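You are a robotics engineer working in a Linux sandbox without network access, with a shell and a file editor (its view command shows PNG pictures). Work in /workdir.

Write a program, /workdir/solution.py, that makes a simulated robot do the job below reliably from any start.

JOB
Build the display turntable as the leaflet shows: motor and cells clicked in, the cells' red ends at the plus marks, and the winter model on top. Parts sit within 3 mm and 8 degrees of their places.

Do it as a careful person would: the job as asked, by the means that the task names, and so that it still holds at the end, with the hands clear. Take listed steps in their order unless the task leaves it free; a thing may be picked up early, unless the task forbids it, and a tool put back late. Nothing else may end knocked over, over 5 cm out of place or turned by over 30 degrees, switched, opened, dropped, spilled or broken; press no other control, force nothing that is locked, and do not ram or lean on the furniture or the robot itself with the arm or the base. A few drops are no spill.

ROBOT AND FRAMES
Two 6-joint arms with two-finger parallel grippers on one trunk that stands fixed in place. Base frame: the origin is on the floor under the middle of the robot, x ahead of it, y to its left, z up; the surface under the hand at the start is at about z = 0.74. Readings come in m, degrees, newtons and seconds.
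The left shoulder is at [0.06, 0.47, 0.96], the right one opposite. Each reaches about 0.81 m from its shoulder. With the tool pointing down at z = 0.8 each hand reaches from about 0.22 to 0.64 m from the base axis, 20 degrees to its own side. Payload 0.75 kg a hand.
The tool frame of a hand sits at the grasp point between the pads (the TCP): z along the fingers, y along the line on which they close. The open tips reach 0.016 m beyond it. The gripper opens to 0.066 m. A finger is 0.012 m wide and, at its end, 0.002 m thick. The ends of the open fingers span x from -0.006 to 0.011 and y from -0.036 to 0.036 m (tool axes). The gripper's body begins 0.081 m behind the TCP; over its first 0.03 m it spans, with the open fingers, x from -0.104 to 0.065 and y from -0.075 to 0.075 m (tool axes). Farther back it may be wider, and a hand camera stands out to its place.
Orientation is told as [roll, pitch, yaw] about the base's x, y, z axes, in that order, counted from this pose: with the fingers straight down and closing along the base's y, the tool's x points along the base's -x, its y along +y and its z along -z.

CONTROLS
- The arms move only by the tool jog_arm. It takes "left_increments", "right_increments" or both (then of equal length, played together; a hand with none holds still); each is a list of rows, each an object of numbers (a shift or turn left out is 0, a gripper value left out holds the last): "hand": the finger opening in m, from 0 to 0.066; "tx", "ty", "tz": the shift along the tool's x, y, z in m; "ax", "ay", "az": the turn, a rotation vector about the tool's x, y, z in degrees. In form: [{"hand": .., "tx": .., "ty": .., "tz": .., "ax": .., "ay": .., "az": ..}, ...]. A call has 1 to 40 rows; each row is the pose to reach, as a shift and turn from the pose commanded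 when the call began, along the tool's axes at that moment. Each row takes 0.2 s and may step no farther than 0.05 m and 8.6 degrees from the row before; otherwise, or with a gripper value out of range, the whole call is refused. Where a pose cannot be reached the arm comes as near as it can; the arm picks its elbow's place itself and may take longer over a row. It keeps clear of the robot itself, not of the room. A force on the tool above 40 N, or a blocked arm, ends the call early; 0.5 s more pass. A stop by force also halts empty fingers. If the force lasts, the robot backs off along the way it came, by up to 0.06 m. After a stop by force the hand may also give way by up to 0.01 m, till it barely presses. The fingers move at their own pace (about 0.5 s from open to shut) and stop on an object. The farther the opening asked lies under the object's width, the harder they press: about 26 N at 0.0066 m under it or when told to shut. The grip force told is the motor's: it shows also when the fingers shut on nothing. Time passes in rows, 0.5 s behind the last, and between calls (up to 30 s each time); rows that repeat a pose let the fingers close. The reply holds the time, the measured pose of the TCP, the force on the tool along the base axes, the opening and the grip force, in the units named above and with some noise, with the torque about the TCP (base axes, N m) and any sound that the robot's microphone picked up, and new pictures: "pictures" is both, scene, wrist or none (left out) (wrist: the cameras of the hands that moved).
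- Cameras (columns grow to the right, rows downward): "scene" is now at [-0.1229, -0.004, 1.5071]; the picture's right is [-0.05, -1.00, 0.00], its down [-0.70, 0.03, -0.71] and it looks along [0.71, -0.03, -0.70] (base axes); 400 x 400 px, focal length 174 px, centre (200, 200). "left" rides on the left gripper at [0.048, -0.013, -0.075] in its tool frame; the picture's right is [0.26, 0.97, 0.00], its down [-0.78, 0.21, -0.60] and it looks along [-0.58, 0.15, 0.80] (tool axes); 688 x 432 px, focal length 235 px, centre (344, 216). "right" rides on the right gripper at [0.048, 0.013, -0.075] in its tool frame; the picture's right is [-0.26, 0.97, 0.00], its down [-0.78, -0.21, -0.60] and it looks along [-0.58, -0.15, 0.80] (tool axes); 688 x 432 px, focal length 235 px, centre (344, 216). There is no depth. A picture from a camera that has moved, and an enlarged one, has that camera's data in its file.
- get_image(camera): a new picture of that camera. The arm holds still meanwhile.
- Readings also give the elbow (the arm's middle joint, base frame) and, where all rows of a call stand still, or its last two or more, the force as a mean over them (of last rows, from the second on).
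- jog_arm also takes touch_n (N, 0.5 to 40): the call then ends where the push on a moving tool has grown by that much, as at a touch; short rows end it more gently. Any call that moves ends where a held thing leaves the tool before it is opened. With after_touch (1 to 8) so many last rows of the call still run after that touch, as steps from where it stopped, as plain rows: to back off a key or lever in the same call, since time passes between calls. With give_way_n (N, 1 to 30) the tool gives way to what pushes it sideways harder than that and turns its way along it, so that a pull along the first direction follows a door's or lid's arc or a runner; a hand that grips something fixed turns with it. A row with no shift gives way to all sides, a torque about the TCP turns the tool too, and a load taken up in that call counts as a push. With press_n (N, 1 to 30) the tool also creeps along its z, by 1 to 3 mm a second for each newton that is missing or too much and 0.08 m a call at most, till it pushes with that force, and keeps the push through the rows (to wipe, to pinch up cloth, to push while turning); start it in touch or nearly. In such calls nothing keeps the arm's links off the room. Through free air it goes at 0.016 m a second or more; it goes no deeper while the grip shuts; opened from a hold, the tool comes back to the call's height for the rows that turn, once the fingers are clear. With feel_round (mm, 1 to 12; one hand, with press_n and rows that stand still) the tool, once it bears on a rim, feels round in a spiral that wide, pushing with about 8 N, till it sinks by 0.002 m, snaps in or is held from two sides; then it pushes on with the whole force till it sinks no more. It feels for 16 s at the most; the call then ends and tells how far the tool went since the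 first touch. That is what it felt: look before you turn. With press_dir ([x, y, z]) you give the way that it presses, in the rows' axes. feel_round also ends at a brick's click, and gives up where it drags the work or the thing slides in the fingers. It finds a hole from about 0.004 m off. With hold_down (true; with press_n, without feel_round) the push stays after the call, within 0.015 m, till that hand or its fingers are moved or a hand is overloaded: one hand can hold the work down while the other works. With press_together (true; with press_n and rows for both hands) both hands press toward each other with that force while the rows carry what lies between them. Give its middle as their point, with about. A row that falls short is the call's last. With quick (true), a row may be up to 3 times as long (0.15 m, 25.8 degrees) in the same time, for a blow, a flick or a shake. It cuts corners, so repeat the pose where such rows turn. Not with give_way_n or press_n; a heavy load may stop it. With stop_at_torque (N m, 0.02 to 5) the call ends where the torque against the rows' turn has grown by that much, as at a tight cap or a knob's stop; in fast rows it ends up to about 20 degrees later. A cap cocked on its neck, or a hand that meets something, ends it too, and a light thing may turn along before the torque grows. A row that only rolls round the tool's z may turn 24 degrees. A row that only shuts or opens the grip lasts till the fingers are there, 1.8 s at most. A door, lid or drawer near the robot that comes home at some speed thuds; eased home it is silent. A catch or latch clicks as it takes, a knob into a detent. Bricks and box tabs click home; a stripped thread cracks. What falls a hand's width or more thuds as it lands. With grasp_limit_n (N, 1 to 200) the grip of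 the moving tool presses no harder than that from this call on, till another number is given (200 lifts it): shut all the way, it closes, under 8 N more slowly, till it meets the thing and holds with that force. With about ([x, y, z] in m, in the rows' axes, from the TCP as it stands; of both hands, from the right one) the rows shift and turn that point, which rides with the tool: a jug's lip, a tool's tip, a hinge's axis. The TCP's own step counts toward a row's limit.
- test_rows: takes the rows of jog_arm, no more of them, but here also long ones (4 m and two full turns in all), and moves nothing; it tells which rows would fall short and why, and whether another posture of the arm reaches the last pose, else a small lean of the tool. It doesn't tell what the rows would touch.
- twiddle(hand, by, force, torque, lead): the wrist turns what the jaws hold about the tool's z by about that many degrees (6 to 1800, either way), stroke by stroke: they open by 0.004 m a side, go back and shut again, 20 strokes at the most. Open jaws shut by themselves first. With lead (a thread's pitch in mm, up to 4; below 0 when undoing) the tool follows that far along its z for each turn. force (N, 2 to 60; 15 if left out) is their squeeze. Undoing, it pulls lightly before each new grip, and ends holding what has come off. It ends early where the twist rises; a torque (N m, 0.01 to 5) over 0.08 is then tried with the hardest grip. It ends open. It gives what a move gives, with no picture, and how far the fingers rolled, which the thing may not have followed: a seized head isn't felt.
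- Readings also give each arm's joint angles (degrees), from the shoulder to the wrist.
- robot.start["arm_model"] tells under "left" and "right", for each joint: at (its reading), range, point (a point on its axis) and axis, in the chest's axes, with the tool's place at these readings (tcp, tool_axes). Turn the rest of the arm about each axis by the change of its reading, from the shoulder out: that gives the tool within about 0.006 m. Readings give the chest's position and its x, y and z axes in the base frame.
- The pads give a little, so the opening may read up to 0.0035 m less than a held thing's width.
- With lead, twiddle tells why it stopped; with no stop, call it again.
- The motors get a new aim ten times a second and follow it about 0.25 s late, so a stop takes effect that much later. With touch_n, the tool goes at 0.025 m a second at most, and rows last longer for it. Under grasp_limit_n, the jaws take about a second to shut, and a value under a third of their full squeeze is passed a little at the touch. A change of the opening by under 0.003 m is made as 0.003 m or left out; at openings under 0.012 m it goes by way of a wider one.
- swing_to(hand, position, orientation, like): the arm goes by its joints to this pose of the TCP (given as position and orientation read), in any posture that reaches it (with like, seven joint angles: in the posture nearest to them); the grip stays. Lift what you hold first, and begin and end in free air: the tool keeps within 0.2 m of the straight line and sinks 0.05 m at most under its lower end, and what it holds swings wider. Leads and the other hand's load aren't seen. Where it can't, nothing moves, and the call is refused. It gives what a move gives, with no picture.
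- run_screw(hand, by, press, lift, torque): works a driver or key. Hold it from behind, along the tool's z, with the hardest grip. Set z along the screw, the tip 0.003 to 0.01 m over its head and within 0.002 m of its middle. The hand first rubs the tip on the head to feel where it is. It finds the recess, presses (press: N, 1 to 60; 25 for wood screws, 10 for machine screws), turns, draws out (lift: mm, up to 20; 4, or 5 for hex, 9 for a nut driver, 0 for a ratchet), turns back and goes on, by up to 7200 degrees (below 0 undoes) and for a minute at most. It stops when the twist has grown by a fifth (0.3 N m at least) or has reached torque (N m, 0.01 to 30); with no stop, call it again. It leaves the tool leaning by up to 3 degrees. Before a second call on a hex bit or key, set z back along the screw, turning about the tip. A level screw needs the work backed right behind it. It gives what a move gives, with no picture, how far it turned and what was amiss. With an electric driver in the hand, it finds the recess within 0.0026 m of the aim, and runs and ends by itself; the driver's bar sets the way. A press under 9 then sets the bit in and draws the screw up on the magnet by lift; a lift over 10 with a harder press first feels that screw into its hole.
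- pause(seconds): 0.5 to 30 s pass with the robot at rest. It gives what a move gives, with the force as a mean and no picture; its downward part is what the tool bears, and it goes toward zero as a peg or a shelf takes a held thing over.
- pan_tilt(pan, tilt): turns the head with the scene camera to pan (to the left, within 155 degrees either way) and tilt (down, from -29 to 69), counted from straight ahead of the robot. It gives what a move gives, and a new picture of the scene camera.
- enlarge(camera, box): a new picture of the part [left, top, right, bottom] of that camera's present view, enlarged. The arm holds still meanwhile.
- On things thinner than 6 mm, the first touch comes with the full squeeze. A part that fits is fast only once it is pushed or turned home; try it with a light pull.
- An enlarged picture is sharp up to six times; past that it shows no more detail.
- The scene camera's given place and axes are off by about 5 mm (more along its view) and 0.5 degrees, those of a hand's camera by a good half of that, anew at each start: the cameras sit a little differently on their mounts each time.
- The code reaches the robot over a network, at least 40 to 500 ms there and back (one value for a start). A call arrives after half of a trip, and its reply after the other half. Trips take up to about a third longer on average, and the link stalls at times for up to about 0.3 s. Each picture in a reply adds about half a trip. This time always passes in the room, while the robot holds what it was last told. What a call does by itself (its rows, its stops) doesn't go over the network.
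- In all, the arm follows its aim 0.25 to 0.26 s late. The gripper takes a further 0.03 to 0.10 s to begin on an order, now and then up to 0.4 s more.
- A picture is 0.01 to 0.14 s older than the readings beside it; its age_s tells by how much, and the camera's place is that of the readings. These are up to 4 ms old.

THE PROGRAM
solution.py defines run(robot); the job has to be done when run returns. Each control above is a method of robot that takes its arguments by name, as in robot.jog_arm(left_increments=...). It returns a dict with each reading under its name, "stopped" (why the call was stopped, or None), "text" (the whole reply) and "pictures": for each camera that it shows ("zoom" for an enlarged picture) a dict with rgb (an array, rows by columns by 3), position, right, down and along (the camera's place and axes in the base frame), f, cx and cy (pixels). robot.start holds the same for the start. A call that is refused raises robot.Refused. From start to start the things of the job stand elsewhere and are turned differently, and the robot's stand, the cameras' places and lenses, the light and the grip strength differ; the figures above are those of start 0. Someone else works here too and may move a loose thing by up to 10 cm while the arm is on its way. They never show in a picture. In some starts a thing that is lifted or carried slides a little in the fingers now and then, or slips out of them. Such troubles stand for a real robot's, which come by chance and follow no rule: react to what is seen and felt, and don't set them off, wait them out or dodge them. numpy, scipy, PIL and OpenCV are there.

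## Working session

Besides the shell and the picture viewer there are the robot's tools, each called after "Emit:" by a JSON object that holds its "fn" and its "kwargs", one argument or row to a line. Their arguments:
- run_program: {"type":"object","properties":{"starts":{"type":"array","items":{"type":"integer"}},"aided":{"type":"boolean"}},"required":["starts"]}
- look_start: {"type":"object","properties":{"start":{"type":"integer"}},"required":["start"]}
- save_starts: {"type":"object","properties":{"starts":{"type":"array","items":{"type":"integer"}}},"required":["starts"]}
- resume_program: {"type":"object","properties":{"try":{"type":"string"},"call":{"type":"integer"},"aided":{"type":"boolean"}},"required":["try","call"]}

Start 0 reads:
time_s: 0.0
left_position: [0.3651, 0.2019, 0.9995]
left_orientation: [0.6, 0.7, -0.1]
left_contact_force: [0.3, -0.3, 0.1]
left_wrist_torque: [0.03, -0.02, 0.01]
left_finger_gap: 0.066
left_gripper_force: 0.1
left_joint angles: [41.3, 10.4, 0.0, 88.2, 0.0, 82.3, 41.1]
left_elbow: [0.145, 0.3961, 1.244]
right_position: [0.3424, -0.0843, 1.0145]
right_orientation: [-0.9, 0.6, 0.3]
right_contact_force: [-0.8, 0.3, -0.3]
right_wrist_torque: [0.02, 0.03, -0.01]
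right_finger_gap: 0.066
right_gripper_force: 0.2
right_joint angles: [53.8, 25.3, 0.0, 63.1, 0.0, 92.7, 53.5]
right_elbow: [0.1672, -0.3231, 1.206]
chest position: [-0.0, 0.0002, 0.9601]
chest axes: [[1.0, 0.0, 0.0], [0.0, 1.0, 0.0], [0.0, 0.0, 1.0]]
head pan, tilt: [-2.7, 44.6]
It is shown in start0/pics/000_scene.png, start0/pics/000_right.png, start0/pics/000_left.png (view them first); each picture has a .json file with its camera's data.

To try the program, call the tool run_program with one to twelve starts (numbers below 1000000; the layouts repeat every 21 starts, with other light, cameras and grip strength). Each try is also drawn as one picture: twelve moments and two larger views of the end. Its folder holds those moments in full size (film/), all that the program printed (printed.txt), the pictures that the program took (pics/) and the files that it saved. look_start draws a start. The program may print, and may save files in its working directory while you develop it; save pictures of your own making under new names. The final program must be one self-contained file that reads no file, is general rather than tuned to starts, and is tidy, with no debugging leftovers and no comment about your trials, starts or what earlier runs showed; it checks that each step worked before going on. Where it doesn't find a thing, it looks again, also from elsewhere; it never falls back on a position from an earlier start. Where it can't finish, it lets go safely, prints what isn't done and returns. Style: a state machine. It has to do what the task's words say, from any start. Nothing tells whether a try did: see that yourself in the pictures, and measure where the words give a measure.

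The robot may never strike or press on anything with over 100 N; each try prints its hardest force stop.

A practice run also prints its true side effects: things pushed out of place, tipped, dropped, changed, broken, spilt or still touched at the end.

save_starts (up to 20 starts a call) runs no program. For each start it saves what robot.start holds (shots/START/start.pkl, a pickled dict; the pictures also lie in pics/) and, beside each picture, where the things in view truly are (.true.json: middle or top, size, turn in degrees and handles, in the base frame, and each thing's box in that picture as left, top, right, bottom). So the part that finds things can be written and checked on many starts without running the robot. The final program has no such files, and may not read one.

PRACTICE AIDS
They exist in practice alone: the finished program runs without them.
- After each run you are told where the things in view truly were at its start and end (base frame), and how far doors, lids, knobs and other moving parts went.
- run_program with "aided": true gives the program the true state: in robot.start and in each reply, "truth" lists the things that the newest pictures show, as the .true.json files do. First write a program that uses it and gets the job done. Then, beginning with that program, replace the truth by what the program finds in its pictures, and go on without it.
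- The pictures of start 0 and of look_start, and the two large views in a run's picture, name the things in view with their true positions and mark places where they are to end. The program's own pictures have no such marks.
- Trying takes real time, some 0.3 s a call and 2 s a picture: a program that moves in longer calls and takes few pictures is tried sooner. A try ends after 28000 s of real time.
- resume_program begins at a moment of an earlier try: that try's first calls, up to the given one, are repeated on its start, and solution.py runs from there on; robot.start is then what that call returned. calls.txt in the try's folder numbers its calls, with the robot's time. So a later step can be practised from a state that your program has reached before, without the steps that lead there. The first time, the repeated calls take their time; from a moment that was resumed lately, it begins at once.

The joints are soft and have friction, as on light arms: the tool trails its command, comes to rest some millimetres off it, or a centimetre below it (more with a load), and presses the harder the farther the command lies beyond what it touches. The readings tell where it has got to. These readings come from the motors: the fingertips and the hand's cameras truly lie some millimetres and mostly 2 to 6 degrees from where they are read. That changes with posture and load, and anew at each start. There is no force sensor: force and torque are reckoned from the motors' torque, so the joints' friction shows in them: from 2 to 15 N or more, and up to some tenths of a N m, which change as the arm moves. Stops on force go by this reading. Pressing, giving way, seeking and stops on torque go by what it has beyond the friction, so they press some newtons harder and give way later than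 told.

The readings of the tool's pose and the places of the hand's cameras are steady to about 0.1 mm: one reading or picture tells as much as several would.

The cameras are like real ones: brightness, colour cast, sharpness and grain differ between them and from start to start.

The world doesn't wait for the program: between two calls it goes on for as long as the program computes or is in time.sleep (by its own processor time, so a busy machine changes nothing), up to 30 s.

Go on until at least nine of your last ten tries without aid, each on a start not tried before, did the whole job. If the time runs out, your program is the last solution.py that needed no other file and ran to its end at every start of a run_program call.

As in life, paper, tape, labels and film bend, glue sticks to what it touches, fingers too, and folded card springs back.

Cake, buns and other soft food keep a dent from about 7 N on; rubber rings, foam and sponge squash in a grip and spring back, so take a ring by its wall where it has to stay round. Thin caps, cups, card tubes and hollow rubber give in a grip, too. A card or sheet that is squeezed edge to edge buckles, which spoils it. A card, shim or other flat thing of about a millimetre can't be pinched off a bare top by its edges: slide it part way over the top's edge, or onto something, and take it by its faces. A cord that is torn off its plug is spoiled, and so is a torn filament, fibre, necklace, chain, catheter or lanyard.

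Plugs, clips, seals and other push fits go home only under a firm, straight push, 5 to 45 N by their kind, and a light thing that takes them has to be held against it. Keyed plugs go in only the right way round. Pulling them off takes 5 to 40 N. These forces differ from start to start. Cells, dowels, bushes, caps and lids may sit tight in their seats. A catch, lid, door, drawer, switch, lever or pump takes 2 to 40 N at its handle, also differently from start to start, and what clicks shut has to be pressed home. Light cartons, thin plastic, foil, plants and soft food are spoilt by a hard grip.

```bash
cd /workdir; ls -laR . | head -60; cat start0/pics/*.json; python3 -c "import numpy, scipy, cv2, PIL; print(numpy.__version__, scipy.__version__, cv2.__version__, PIL.__version__)"; nproc; free -g
```

```text
.:
total 16
drwxr-xr-x  4 agent agent 4096 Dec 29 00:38 .
drwxr-xr-x 22 root  root  4096 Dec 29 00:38 ..
drwxr-xr-x  2 agent agent 4096 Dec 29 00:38 pics
drwxr-xr-x  3 agent agent 4096 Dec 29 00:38 start0

./pics:
total 8
drwxr-xr-x 2 agent agent 4096 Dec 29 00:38 .
drwxr-xr-x 4 agent agent 4096 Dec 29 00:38 ..

./start0:
total 12
drwxr-xr-x 3 agent agent 4096 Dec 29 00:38 .
drwxr-xr-x 4 agent agent 4096 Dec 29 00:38 ..
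drwxr-xr-x 2 agent agent 4096 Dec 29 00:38 pics

./start0/pics:
total 1000
drwxr-xr-x 2 agent agent   4096 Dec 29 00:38 .
drwxr-xr-x 3 agent agent   4096 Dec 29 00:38 ..
-rw-r--r-- 1 agent agent    198 Jan  1  1970 000_left.json
-rw-r--r-- 1 agent agent 366540 Jan  1  1970 000_left.png
-rw-r--r-- 1 agent agent    201 Jan  1  1970 000_right.json
-rw-r--r-- 1 agent agent 392370 Jan  1  1970 000_right.png
-rw-r--r-- 1 agent agent    200 Jan  1  1970 000_scene.json
-rw-r--r-- 1 agent agent 239661 Jan  1  1970 000_scene.png
{"position": [0.3174, 0.1879, 1.0749], "right": [-0.2538, 0.9671, 0.0134], "down": [0.7841, 0.1976, 0.5884], "along": [0.5665, 0.1599, -0.8084], "f": 234.6, "cx": 344.0, "cy": 216.0, "age_s": 0.035}{"position": [0.2937, -0.0704, 1.0907], "right": [0.2517, 0.9677, -0.0172], "down": [0.7831, -0.1932, 0.5911], "along": [0.5687, -0.1622, -0.8064], "f": 234.6, "cx": 344.0, "cy": 216.0, "age_s": 0.022}{"position": [-0.1229, -0.004, 1.5071], "right": [-0.0471, -0.9989, 0.0], "down": [-0.7008, 0.0331, -0.7126], "along": [0.7118, -0.0336, -0.7016], "f": 174.0, "cx": 200.0, "cy": 200.0, "age_s": 0.046}2.3.5 1.16.1 4.12.0 12.3.0
2
               total        used        free      shared  buff/cache   available
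Mem:               3           0           3           0           0           3
Swap:              0           0           0
```

View /workdir/start0/pics/000_scene.png

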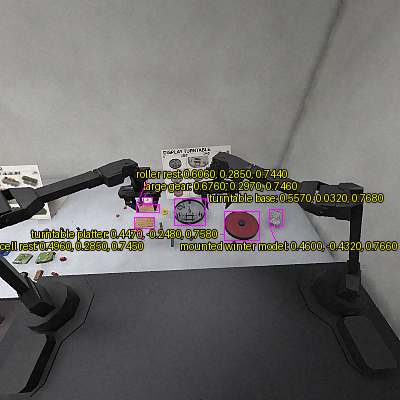

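View /workdir/start0/pics/000_right.png

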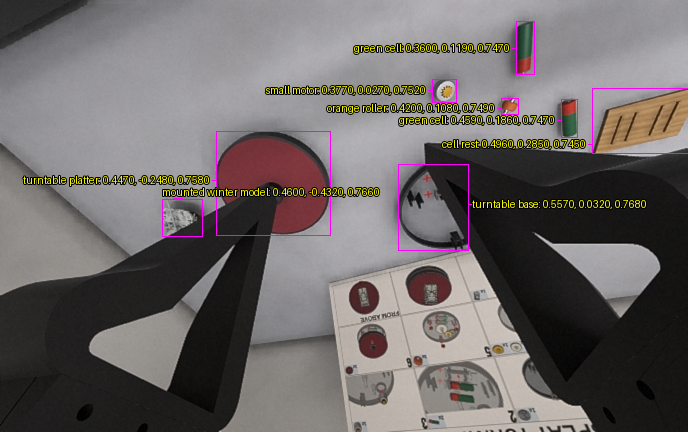

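View /workdir/start0/pics/000_left.png

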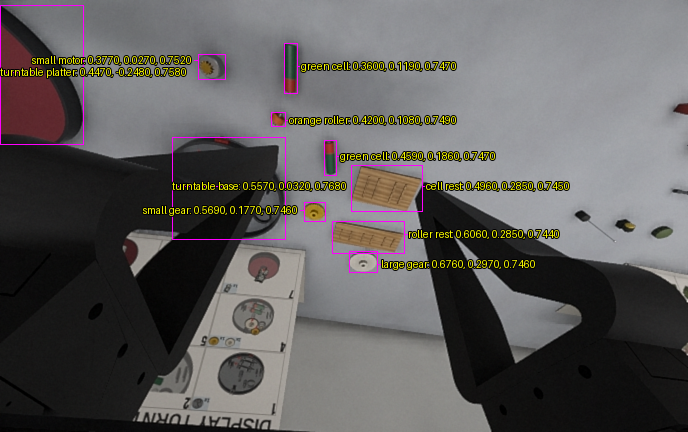

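Emit:
{"fn": "save_starts", "kwargs": {
  "starts": [0,1,2,3,4,5,6,7,8,9,10,11,12,13,14,15,16,17,18,19]
}}

```text
shots/0: start.pkl, pics/000_scene.true.json, pics/000_right.true.json, pics/000_left.true.json
shots/1: start.pkl, pics/000_scene.true.json, pics/000_right.true.json, pics/000_left.true.json
shots/2: start.pkl, pics/000_scene.true.json, pics/000_right.true.json, pics/000_left.true.json
shots/3: start.pkl, pics/000_scene.true.json, pics/000_right.true.json, pics/000_left.true.json
shots/4: start.pkl, pics/000_scene.true.json, pics/000_right.true.json, pics/000_left.true.json
shots/5: start.pkl, pics/000_scene.true.json, pics/000_right.true.json, pics/000_left.true.json
shots/6: start.pkl, pics/000_scene.true.json, pics/000_right.true.json, pics/000_left.true.json
shots/7: start.pkl, pics/000_scene.true.json, pics/000_right.true.json, pics/000_left.true.json
shots/8: start.pkl, pics/000_scene.true.json, pics/000_right.true.json, pics/000_left.true.json
shots/9: start.pkl, pics/000_scene.true.json, pics/000_right.true.json, pics/000_left.true.json
shots/10: start.pkl, pics/000_scene.true.json, pics/000_right.true.json, pics/000_left.true.json
shots/11: start.pkl, pics/000_scene.true.json, pics/000_right.true.json, pics/000_left.true.json
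shots/12: start.pkl, pics/000_scene.true.json, pics/000_right.true.json, pics/000_left.true.json
shots/13: start.pkl, pics/000_scene.true.json, pics/000_right.true.json, pics/000_left.true.json
shots/14: start.pkl, pics/000_scene.true.json, pics/000_right.true.json, pics/000_left.true.json
shots/15: start.pkl, pics/000_scene.true.json, pics/000_right.true.json, pics/000_left.true.json
shots/16: start.pkl, pics/000_scene.true.json, pics/000_right.true.json, pics/000_left.true.json
shots/17: start.pkl, pics/000_scene.true.json, pics/000_right.true.json, pics/000_left.true.json
shots/18: start.pkl, pics/000_scene.true.json, pics/000_right.true.json, pics/000_left.true.json
shots/19: start.pkl, pics/000_scene.true.json, pics/000_right.true.json, pics/000_left.true.json
```

Emit:
{"fn": "look_start", "kwargs": {
  "start": 1
}}

```text
time_s: 0.0
left_position: [0.3991, 0.2142, 1.011]
left_orientation: [0.5, 0.7, -0.2]
left_contact_force: [0.5, -0.8, 0.4]
left_wrist_torque: [-0.02, 0.01, 0.02]
left_finger_gap: 0.0659
left_gripper_force: 0.0
left_joint angles: [37.0, 13.7, 0.0, 81.3, 0.1, 85.8, 36.7]
left_elbow: [0.1631, 0.3923, 1.237]
right_position: [0.3315, -0.1192, 0.9818]
right_orientation: [-0.7, 0.5, 0.3]
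right_contact_force: [0.0, -0.7, -0.3]
right_wrist_torque: [0.0, -0.03, -0.02]
right_finger_gap: 0.0659
right_gripper_force: 0.2
right_joint angles: [52.3, 18.1, 0.0, 80.5, 0.0, 82.2, 52.0]
right_elbow: [0.1521, -0.3511, 1.2271]
chest position: [-0.0, 0.0, 0.96]
chest axes: [[1.0, 0.0, 0.0], [0.0, 1.0, 0.0], [0.0, 0.0, 1.0]]
head pan, tilt: [-6.8, 40.0]
pictures: runs/002_start1/pics/000_scene.png, runs/002_start1/pics/000_right.png, runs/002_start1/pics/000_left.png
```

```bash
cd /workdir; cat shots/0/pics/*.true.json; echo; python3 -c "
import pickle
s=pickle.load(open('shots/0/start.pkl','rb'))
for k,v in s.items():
    if k=='pictures':
        for c,p in v.items(): print(c,{a:(b if a!='rgb' else b.shape) for a,b in p.items()})
    else: print(k,':',v)
"
```

```text
{"time_s": 0.0, "things": [{"name": "turntable base", "centre": [0.557, 0.032, 0.768], "size": [0.184, 0.186, 0.056], "yaw": -91.0, "tilt": 0, "foot_top_z": [0.74, 0.796], "box": [172, 137, 285, 239]}, {"name": "small gear", "centre": [0.569, 0.177, 0.746], "size": [0.034, 0.034, 0.013], "yaw": 102.0, "tilt": 0, "foot_top_z": [0.74, 0.753], "box": [304, 202, 325, 221]}, {"name": "large gear", "centre": [0.676, 0.297, 0.746], "size": [0.056, 0.056, 0.013], "yaw": -86.0, "tilt": 0, "foot_top_z": [0.74, 0.753], "box": [349, 251, 377, 272]}, {"name": "orange roller", "centre": [0.42, 0.108, 0.749], "size": [0.019, 0.018, 0.018], "yaw": 151.0, "tilt": 0, "foot_top_z": [0.74, 0.758], "box": [271, 112, 285, 126]}, {"name": "turntable platter", "centre": [0.447, -0.248, 0.758], "size": [0.182, 0.182, 0.037], "yaw": 16.0, "tilt": 0, "foot_top_z": [0.74, 0.777], "box": [0, 5, 83, 144]}, {"name": "mounted winter model", "centre": [0.46, -0.432, 0.766], "size": [0.05, 0.134, 0.052], "yaw": -118.0, "tilt": 0, "foot_top_z":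 [0.74, 0.792]}, {"name": "small motor", "centre": [0.377, 0.027, 0.752], "size": [0.024, 0.024, 0.024], "yaw": -135.0, "tilt": 0, "foot_top_z": [0.74, 0.764], "box": [198, 54, 225, 79]}, {"name": "green cell", "centre": [0.459, 0.186, 0.747], "size": [0.05, 0.014, 0.014], "yaw": -166.0, "tilt": 0, "foot_top_z": [0.74, 0.754], "box": [324, 140, 336, 175]}, {"name": "green cell", "centre": [0.36, 0.119, 0.747], "size": [0.05, 0.014, 0.014], "yaw": 4.0, "tilt": 0, "foot_top_z": [0.74, 0.754], "box": [284, 43, 297, 93]}, {"name": "cell rest", "centre": [0.496, 0.285, 0.745], "size": [0.1, 0.064, 0.01], "yaw": -90.0, "tilt": 0, "foot_top_z": [0.74, 0.749], "box": [351, 165, 422, 211]}, {"name": "roller rest", "centre": [0.606, 0.285, 0.744], "size": [0.13, 0.05, 0.009], "yaw": -90.0, "tilt": 0, "foot_top_z": [0.74, 0.749], "box": [332, 221, 404, 253]}]}{"time_s": 0.0, "things": [{"name": "turntable base", "centre": [0.557, 0.032, 0.768], "size": [0.184, 0.186, 0.056], "yaw": -91.0, "tilt": 0, "foot_top_z": [0.74, 0.796], "box": [398, 164, 468, 250]}, {"name": "small gear", "centre": [0.569, 0.177, 0.746], "size": [0.034, 0.034, 0.013], "yaw": 102.0, "tilt": 0, "foot_top_z": [0.74, 0.753]}, {"name": "large gear", "centre": [0.676, 0.297, 0.746], "size": [0.056, 0.056, 0.013], "yaw": -86.0, "tilt": 0, "foot_top_z": [0.74, 0.753]}, {"name": "orange roller", "centre": [0.42, 0.108, 0.749], "size": [0.019, 0.018, 0.018], "yaw": 151.0, "tilt": 0, "foot_top_z": [0.74, 0.758], "box": [501, 98, 518, 114]}, {"name": "turntable platter", "centre": [0.447, -0.248, 0.758], "size": [0.182, 0.182, 0.037], "yaw": 16.0, "tilt": 0, "foot_top_z": [0.74, 0.777], "box": [216, 131, 330, 235]}, {"name": "mounted winter model", "centre": [0.46, -0.432, 0.766], "size": [0.05, 0.134, 0.052], "yaw": -118.0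, "tilt": 0, "foot_top_z": [0.74, 0.792], "box": [162, 199, 202, 236]}, {"name": "small motor", "centre": [0.377, 0.027, 0.752], "size": [0.024, 0.024, 0.024], "yaw": -135.0, "tilt": 0, "foot_top_z": [0.74, 0.764], "box": [432, 79, 456, 102]}, {"name": "green cell", "centre": [0.459, 0.186, 0.747], "size": [0.05, 0.014, 0.014], "yaw": -166.0, "tilt": 0, "foot_top_z": [0.74, 0.754], "box": [561, 99, 577, 137]}, {"name": "green cell", "centre": [0.36, 0.119, 0.747], "size": [0.05, 0.014, 0.014], "yaw": 4.0, "tilt": 0, "foot_top_z": [0.74, 0.754], "box": [516, 21, 534, 74]}, {"name": "cell rest", "centre": [0.496, 0.285, 0.745], "size": [0.1, 0.064, 0.01], "yaw": -90.0, "tilt": 0, "foot_top_z": [0.74, 0.749], "box": [592, 88, 688, 153]}, {"name": "roller rest", "centre": [0.606, 0.285, 0.744], "size": [0.13, 0.05, 0.009], "yaw": -90.0, "tilt": 0, "foot_top_z": [0.74, 0.749]}]}{"time_s": 0.0, "things": [{"name": "turntable base", "centre": [0.557, 0.032, 0.768], "size": [0.184, 0.186, 0.056], "yaw": -91.0, "tilt": 0, "foot_top_z": [0.74, 0.796], "box": [174, 198, 205, 225]}, {"name": "small gear", "centre": [0.569, 0.177, 0.746], "size": [0.034, 0.034, 0.013], "yaw": 102.0, "tilt": 0, "foot_top_z": [0.74, 0.753]}, {"name": "large gear", "centre": [0.676, 0.297, 0.746], "size": [0.056, 0.056, 0.013], "yaw": -86.0, "tilt": 0, "foot_top_z": [0.74, 0.753], "box": [143, 197, 152, 203]}, {"name": "orange roller", "centre": [0.42, 0.108, 0.749], "size": [0.019, 0.018, 0.018], "yaw": 151.0, "tilt": 0, "foot_top_z": [0.74, 0.758]}, {"name": "turntable platter", "centre": [0.447, -0.248, 0.758], "size": [0.182, 0.182, 0.037], "yaw": 16.0, "tilt": 0, "foot_top_z": [0.74, 0.777], "box": [224, 211, 259, 240]}, {"name": "mounted winter model", "centre": [0.46, -0.432, 0.766], "size": [0.05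, 0.134, 0.052], "yaw": -118.0, "tilt": 0, "foot_top_z": [0.74, 0.792], "box": [269, 209, 282, 226]}, {"name": "small motor", "centre": [0.377, 0.027, 0.752], "size": [0.024, 0.024, 0.024], "yaw": -135.0, "tilt": 0, "foot_top_z": [0.74, 0.764]}, {"name": "green cell", "centre": [0.459, 0.186, 0.747], "size": [0.05, 0.014, 0.014], "yaw": -166.0, "tilt": 0, "foot_top_z": [0.74, 0.754]}, {"name": "green cell", "centre": [0.36, 0.119, 0.747], "size": [0.05, 0.014, 0.014], "yaw": 4.0, "tilt": 0, "foot_top_z": [0.74, 0.754]}, {"name": "cell rest", "centre": [0.496, 0.285, 0.745], "size": [0.1, 0.064, 0.01], "yaw": -90.0, "tilt": 0, "foot_top_z": [0.74, 0.749], "box": [134, 217, 154, 228]}, {"name": "roller rest", "centre": [0.606, 0.285, 0.744], "size": [0.13, 0.05, 0.009], "yaw": -90.0, "tilt": 0, "foot_top_z": [0.74, 0.749], "box": [136, 204, 159, 212]}]}
stopped : None
text : time_s: 0.0
left_position: [0.3651, 0.2019, 0.9995]
left_orientation: [0.6, 0.7, -0.1]
left_contact_force: [0.3, -0.3, 0.1]
left_wrist_torque: [0.03, -0.02, 0.01]
left_finger_gap: 0.066
left_gripper_force: 0.1
left_joint angles: [41.3, 10.4, 0.0, 88.2, 0.0, 82.3, 41.1]
left_elbow: [0.145, 0.3961, 1.244]
right_position: [0.3424, -0.0843, 1.0145]
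right_orientation: [-0.9, 0.6, 0.3]
right_contact_force: [-0.8, 0.3, -0.3]
right_wrist_torque: [0.02, 0.03, -0.01]
right_finger_gap: 0.066
right_gripper_force: 0.2
right_joint angles: [53.8, 25.3, 0.0, 63.1, 0.0, 92.7, 53.5]
right_elbow: [0.1672, -0.3231, 1.206]
chest position: [-0.0, 0.0002, 0.9601]
chest axes: [[1.0, 0.0, 0.0], [0.0, 1.0, 0.0], [0.0, 0.0, 1.0]]
head pan, tilt: [-2.7, 44.6]
time_s : 0.0
left_position : [0.3651, 0.2019, 0.9995]
left_orientation : [0.6, 0.7, -0.1]
left_contact_force : [0.3, -0.3, 0.1]
left_wrist_torque : [0.03, -0.02, 0.01]
left_finger_gap : 0.066
left_gripper_force : 0.1
left_joint angles : [41.3, 10.4, 0.0, 88.2, 0.0, 82.3, 41.1]
left_elbow : [0.145, 0.3961, 1.244]
right_position : [0.3424, -0.0843, 1.0145]
right_orientation : [-0.9, 0.6, 0.3]
right_contact_force : [-0.8, 0.3, -0.3]
right_wrist_torque : [0.02, 0.03, -0.01]
right_finger_gap : 0.066
right_gripper_force : 0.2
right_joint angles : [53.8, 25.3, 0.0, 63.1, 0.0, 92.7, 53.5]
right_elbow : [0.1672, -0.3231, 1.206]
chest position : [-0.0, 0.0002, 0.9601]
chest axes : [[1.0, 0.0, 0.0], [0.0, 1.0, 0.0], [0.0, 0.0, 1.0]]
head pan, tilt : [-2.7, 44.6]
scene {'position': array([-0.1229, -0.004 ,  1.5071]), 'right': array([-0.0471, -0.9989,  0.    ]), 'down': array([-0.7008,  0.0331, -0.7126]), 'along': array([ 0.7118, -0.0336, -0.7016]), 'f': 174.0, 'cx': 200.0, 'cy': 200.0, 'age_s': 0.046, 'rgb': (400, 400, 3)}
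right {'position': array([ 0.2937, -0.0704,  1.0907]), 'right': array([ 0.2517,  0.9677, -0.0172]), 'down': array([ 0.7831, -0.1932,  0.5911]), 'along': array([ 0.5687, -0.1622, -0.8064]), 'f': 234.6, 'cx': 344.0, 'cy': 216.0, 'age_s': 0.022, 'rgb': (432, 688, 3)}
left {'position': array([0.3174, 0.1879, 1.0749]), 'right': array([-0.2538,  0.9671,  0.0134]), 'down': array([0.7841, 0.1976, 0.5884]), 'along': array([ 0.5665,  0.1599, -0.8084]), 'f': 234.6, 'cx': 344.0, 'cy': 216.0, 'age_s': 0.035, 'rgb': (432, 688, 3)}
arm_model : {'left': {'at': [41.28, 10.43, 0.0, 88.24, 0.04, 82.28, 41.12], 'range': [[-175.0, 175.0], [-104.0, 70.0], [0.0, 0.0], [2.0, 178.0], [-175.0, 175.0], [-105.0, 126.0], [-175.0, 175.0]], 'point': [[0.06, 0.47, -0.048], [0.06, 0.47, 0.0], [0.06, 0.47, 0.0], [0.1448, 0.3955, 0.2843], [0.2934, 0.2651, 0.2542], [0.3677, 0.1999, 0.2391], [0.3663, 0.201, 0.1344]], 'axis': [[0.0, 0.0, -1.0], [0.6598, 0.7515, 0.0], [0.0, 0.0, 0.0], [0.6598, 0.7515, 0.0], [-0.7429, 0.6523, 0.1506], [0.6597, 0.7515, -0.0006], [0.0128, -0.0104, 0.9999]], 'slides': [False, False, False, False, False, False, False], 'tcp': [0.3652, 0.2019, 0.0394], 'tool_axes': [[-0.9999, 0.002, 0.012], [0.0021, 0.9999, 0.0104], [-0.012, 0.0104, -0.9999]]}, 'right': {'at': [53.83, 25.26, 0.0, 63.14, -0.02, 92.65, 53.51], 'range': [[-175.0, 175.0], [-104.0, 70.0], [0.0, 0.0], [2.0, 178.0], [-175.0, 175.0], [-105.0, 126.0], [-175.0, 175.0]], 'point': [[0.06, -0.47, -0.0481], [0.06, -0.47, 0.0], [0.06, -0.47, 0.0], [0.1673, -0.3232, 0.2459], [0.2853, -0.1618, 0.2515], [0.3443, -0.0811, 0.2543], [0.3432, -0.0827, 0.1496]], 'axis': [[0.0, 0.0, 1.0], [-0.8073, 0.5902, 0.0], [0.0, 0.0, 0.0], [-0.8073, 0.5902, 0.0], [0.59, 0.8069, 0.0281], [-0.8072, 0.5902, -0.0003], [-0.0105, -0.0149, -0.9998]], 'slides':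 [False, False, False, False, False, False, False], 'tcp': [0.3423, -0.0841, 0.0546], 'tool_axes': [[-0.9999, -0.0048, 0.0098], [-0.0049, 0.9999, -0.0149], [-0.0097, -0.0149, -0.9998]]}}
```

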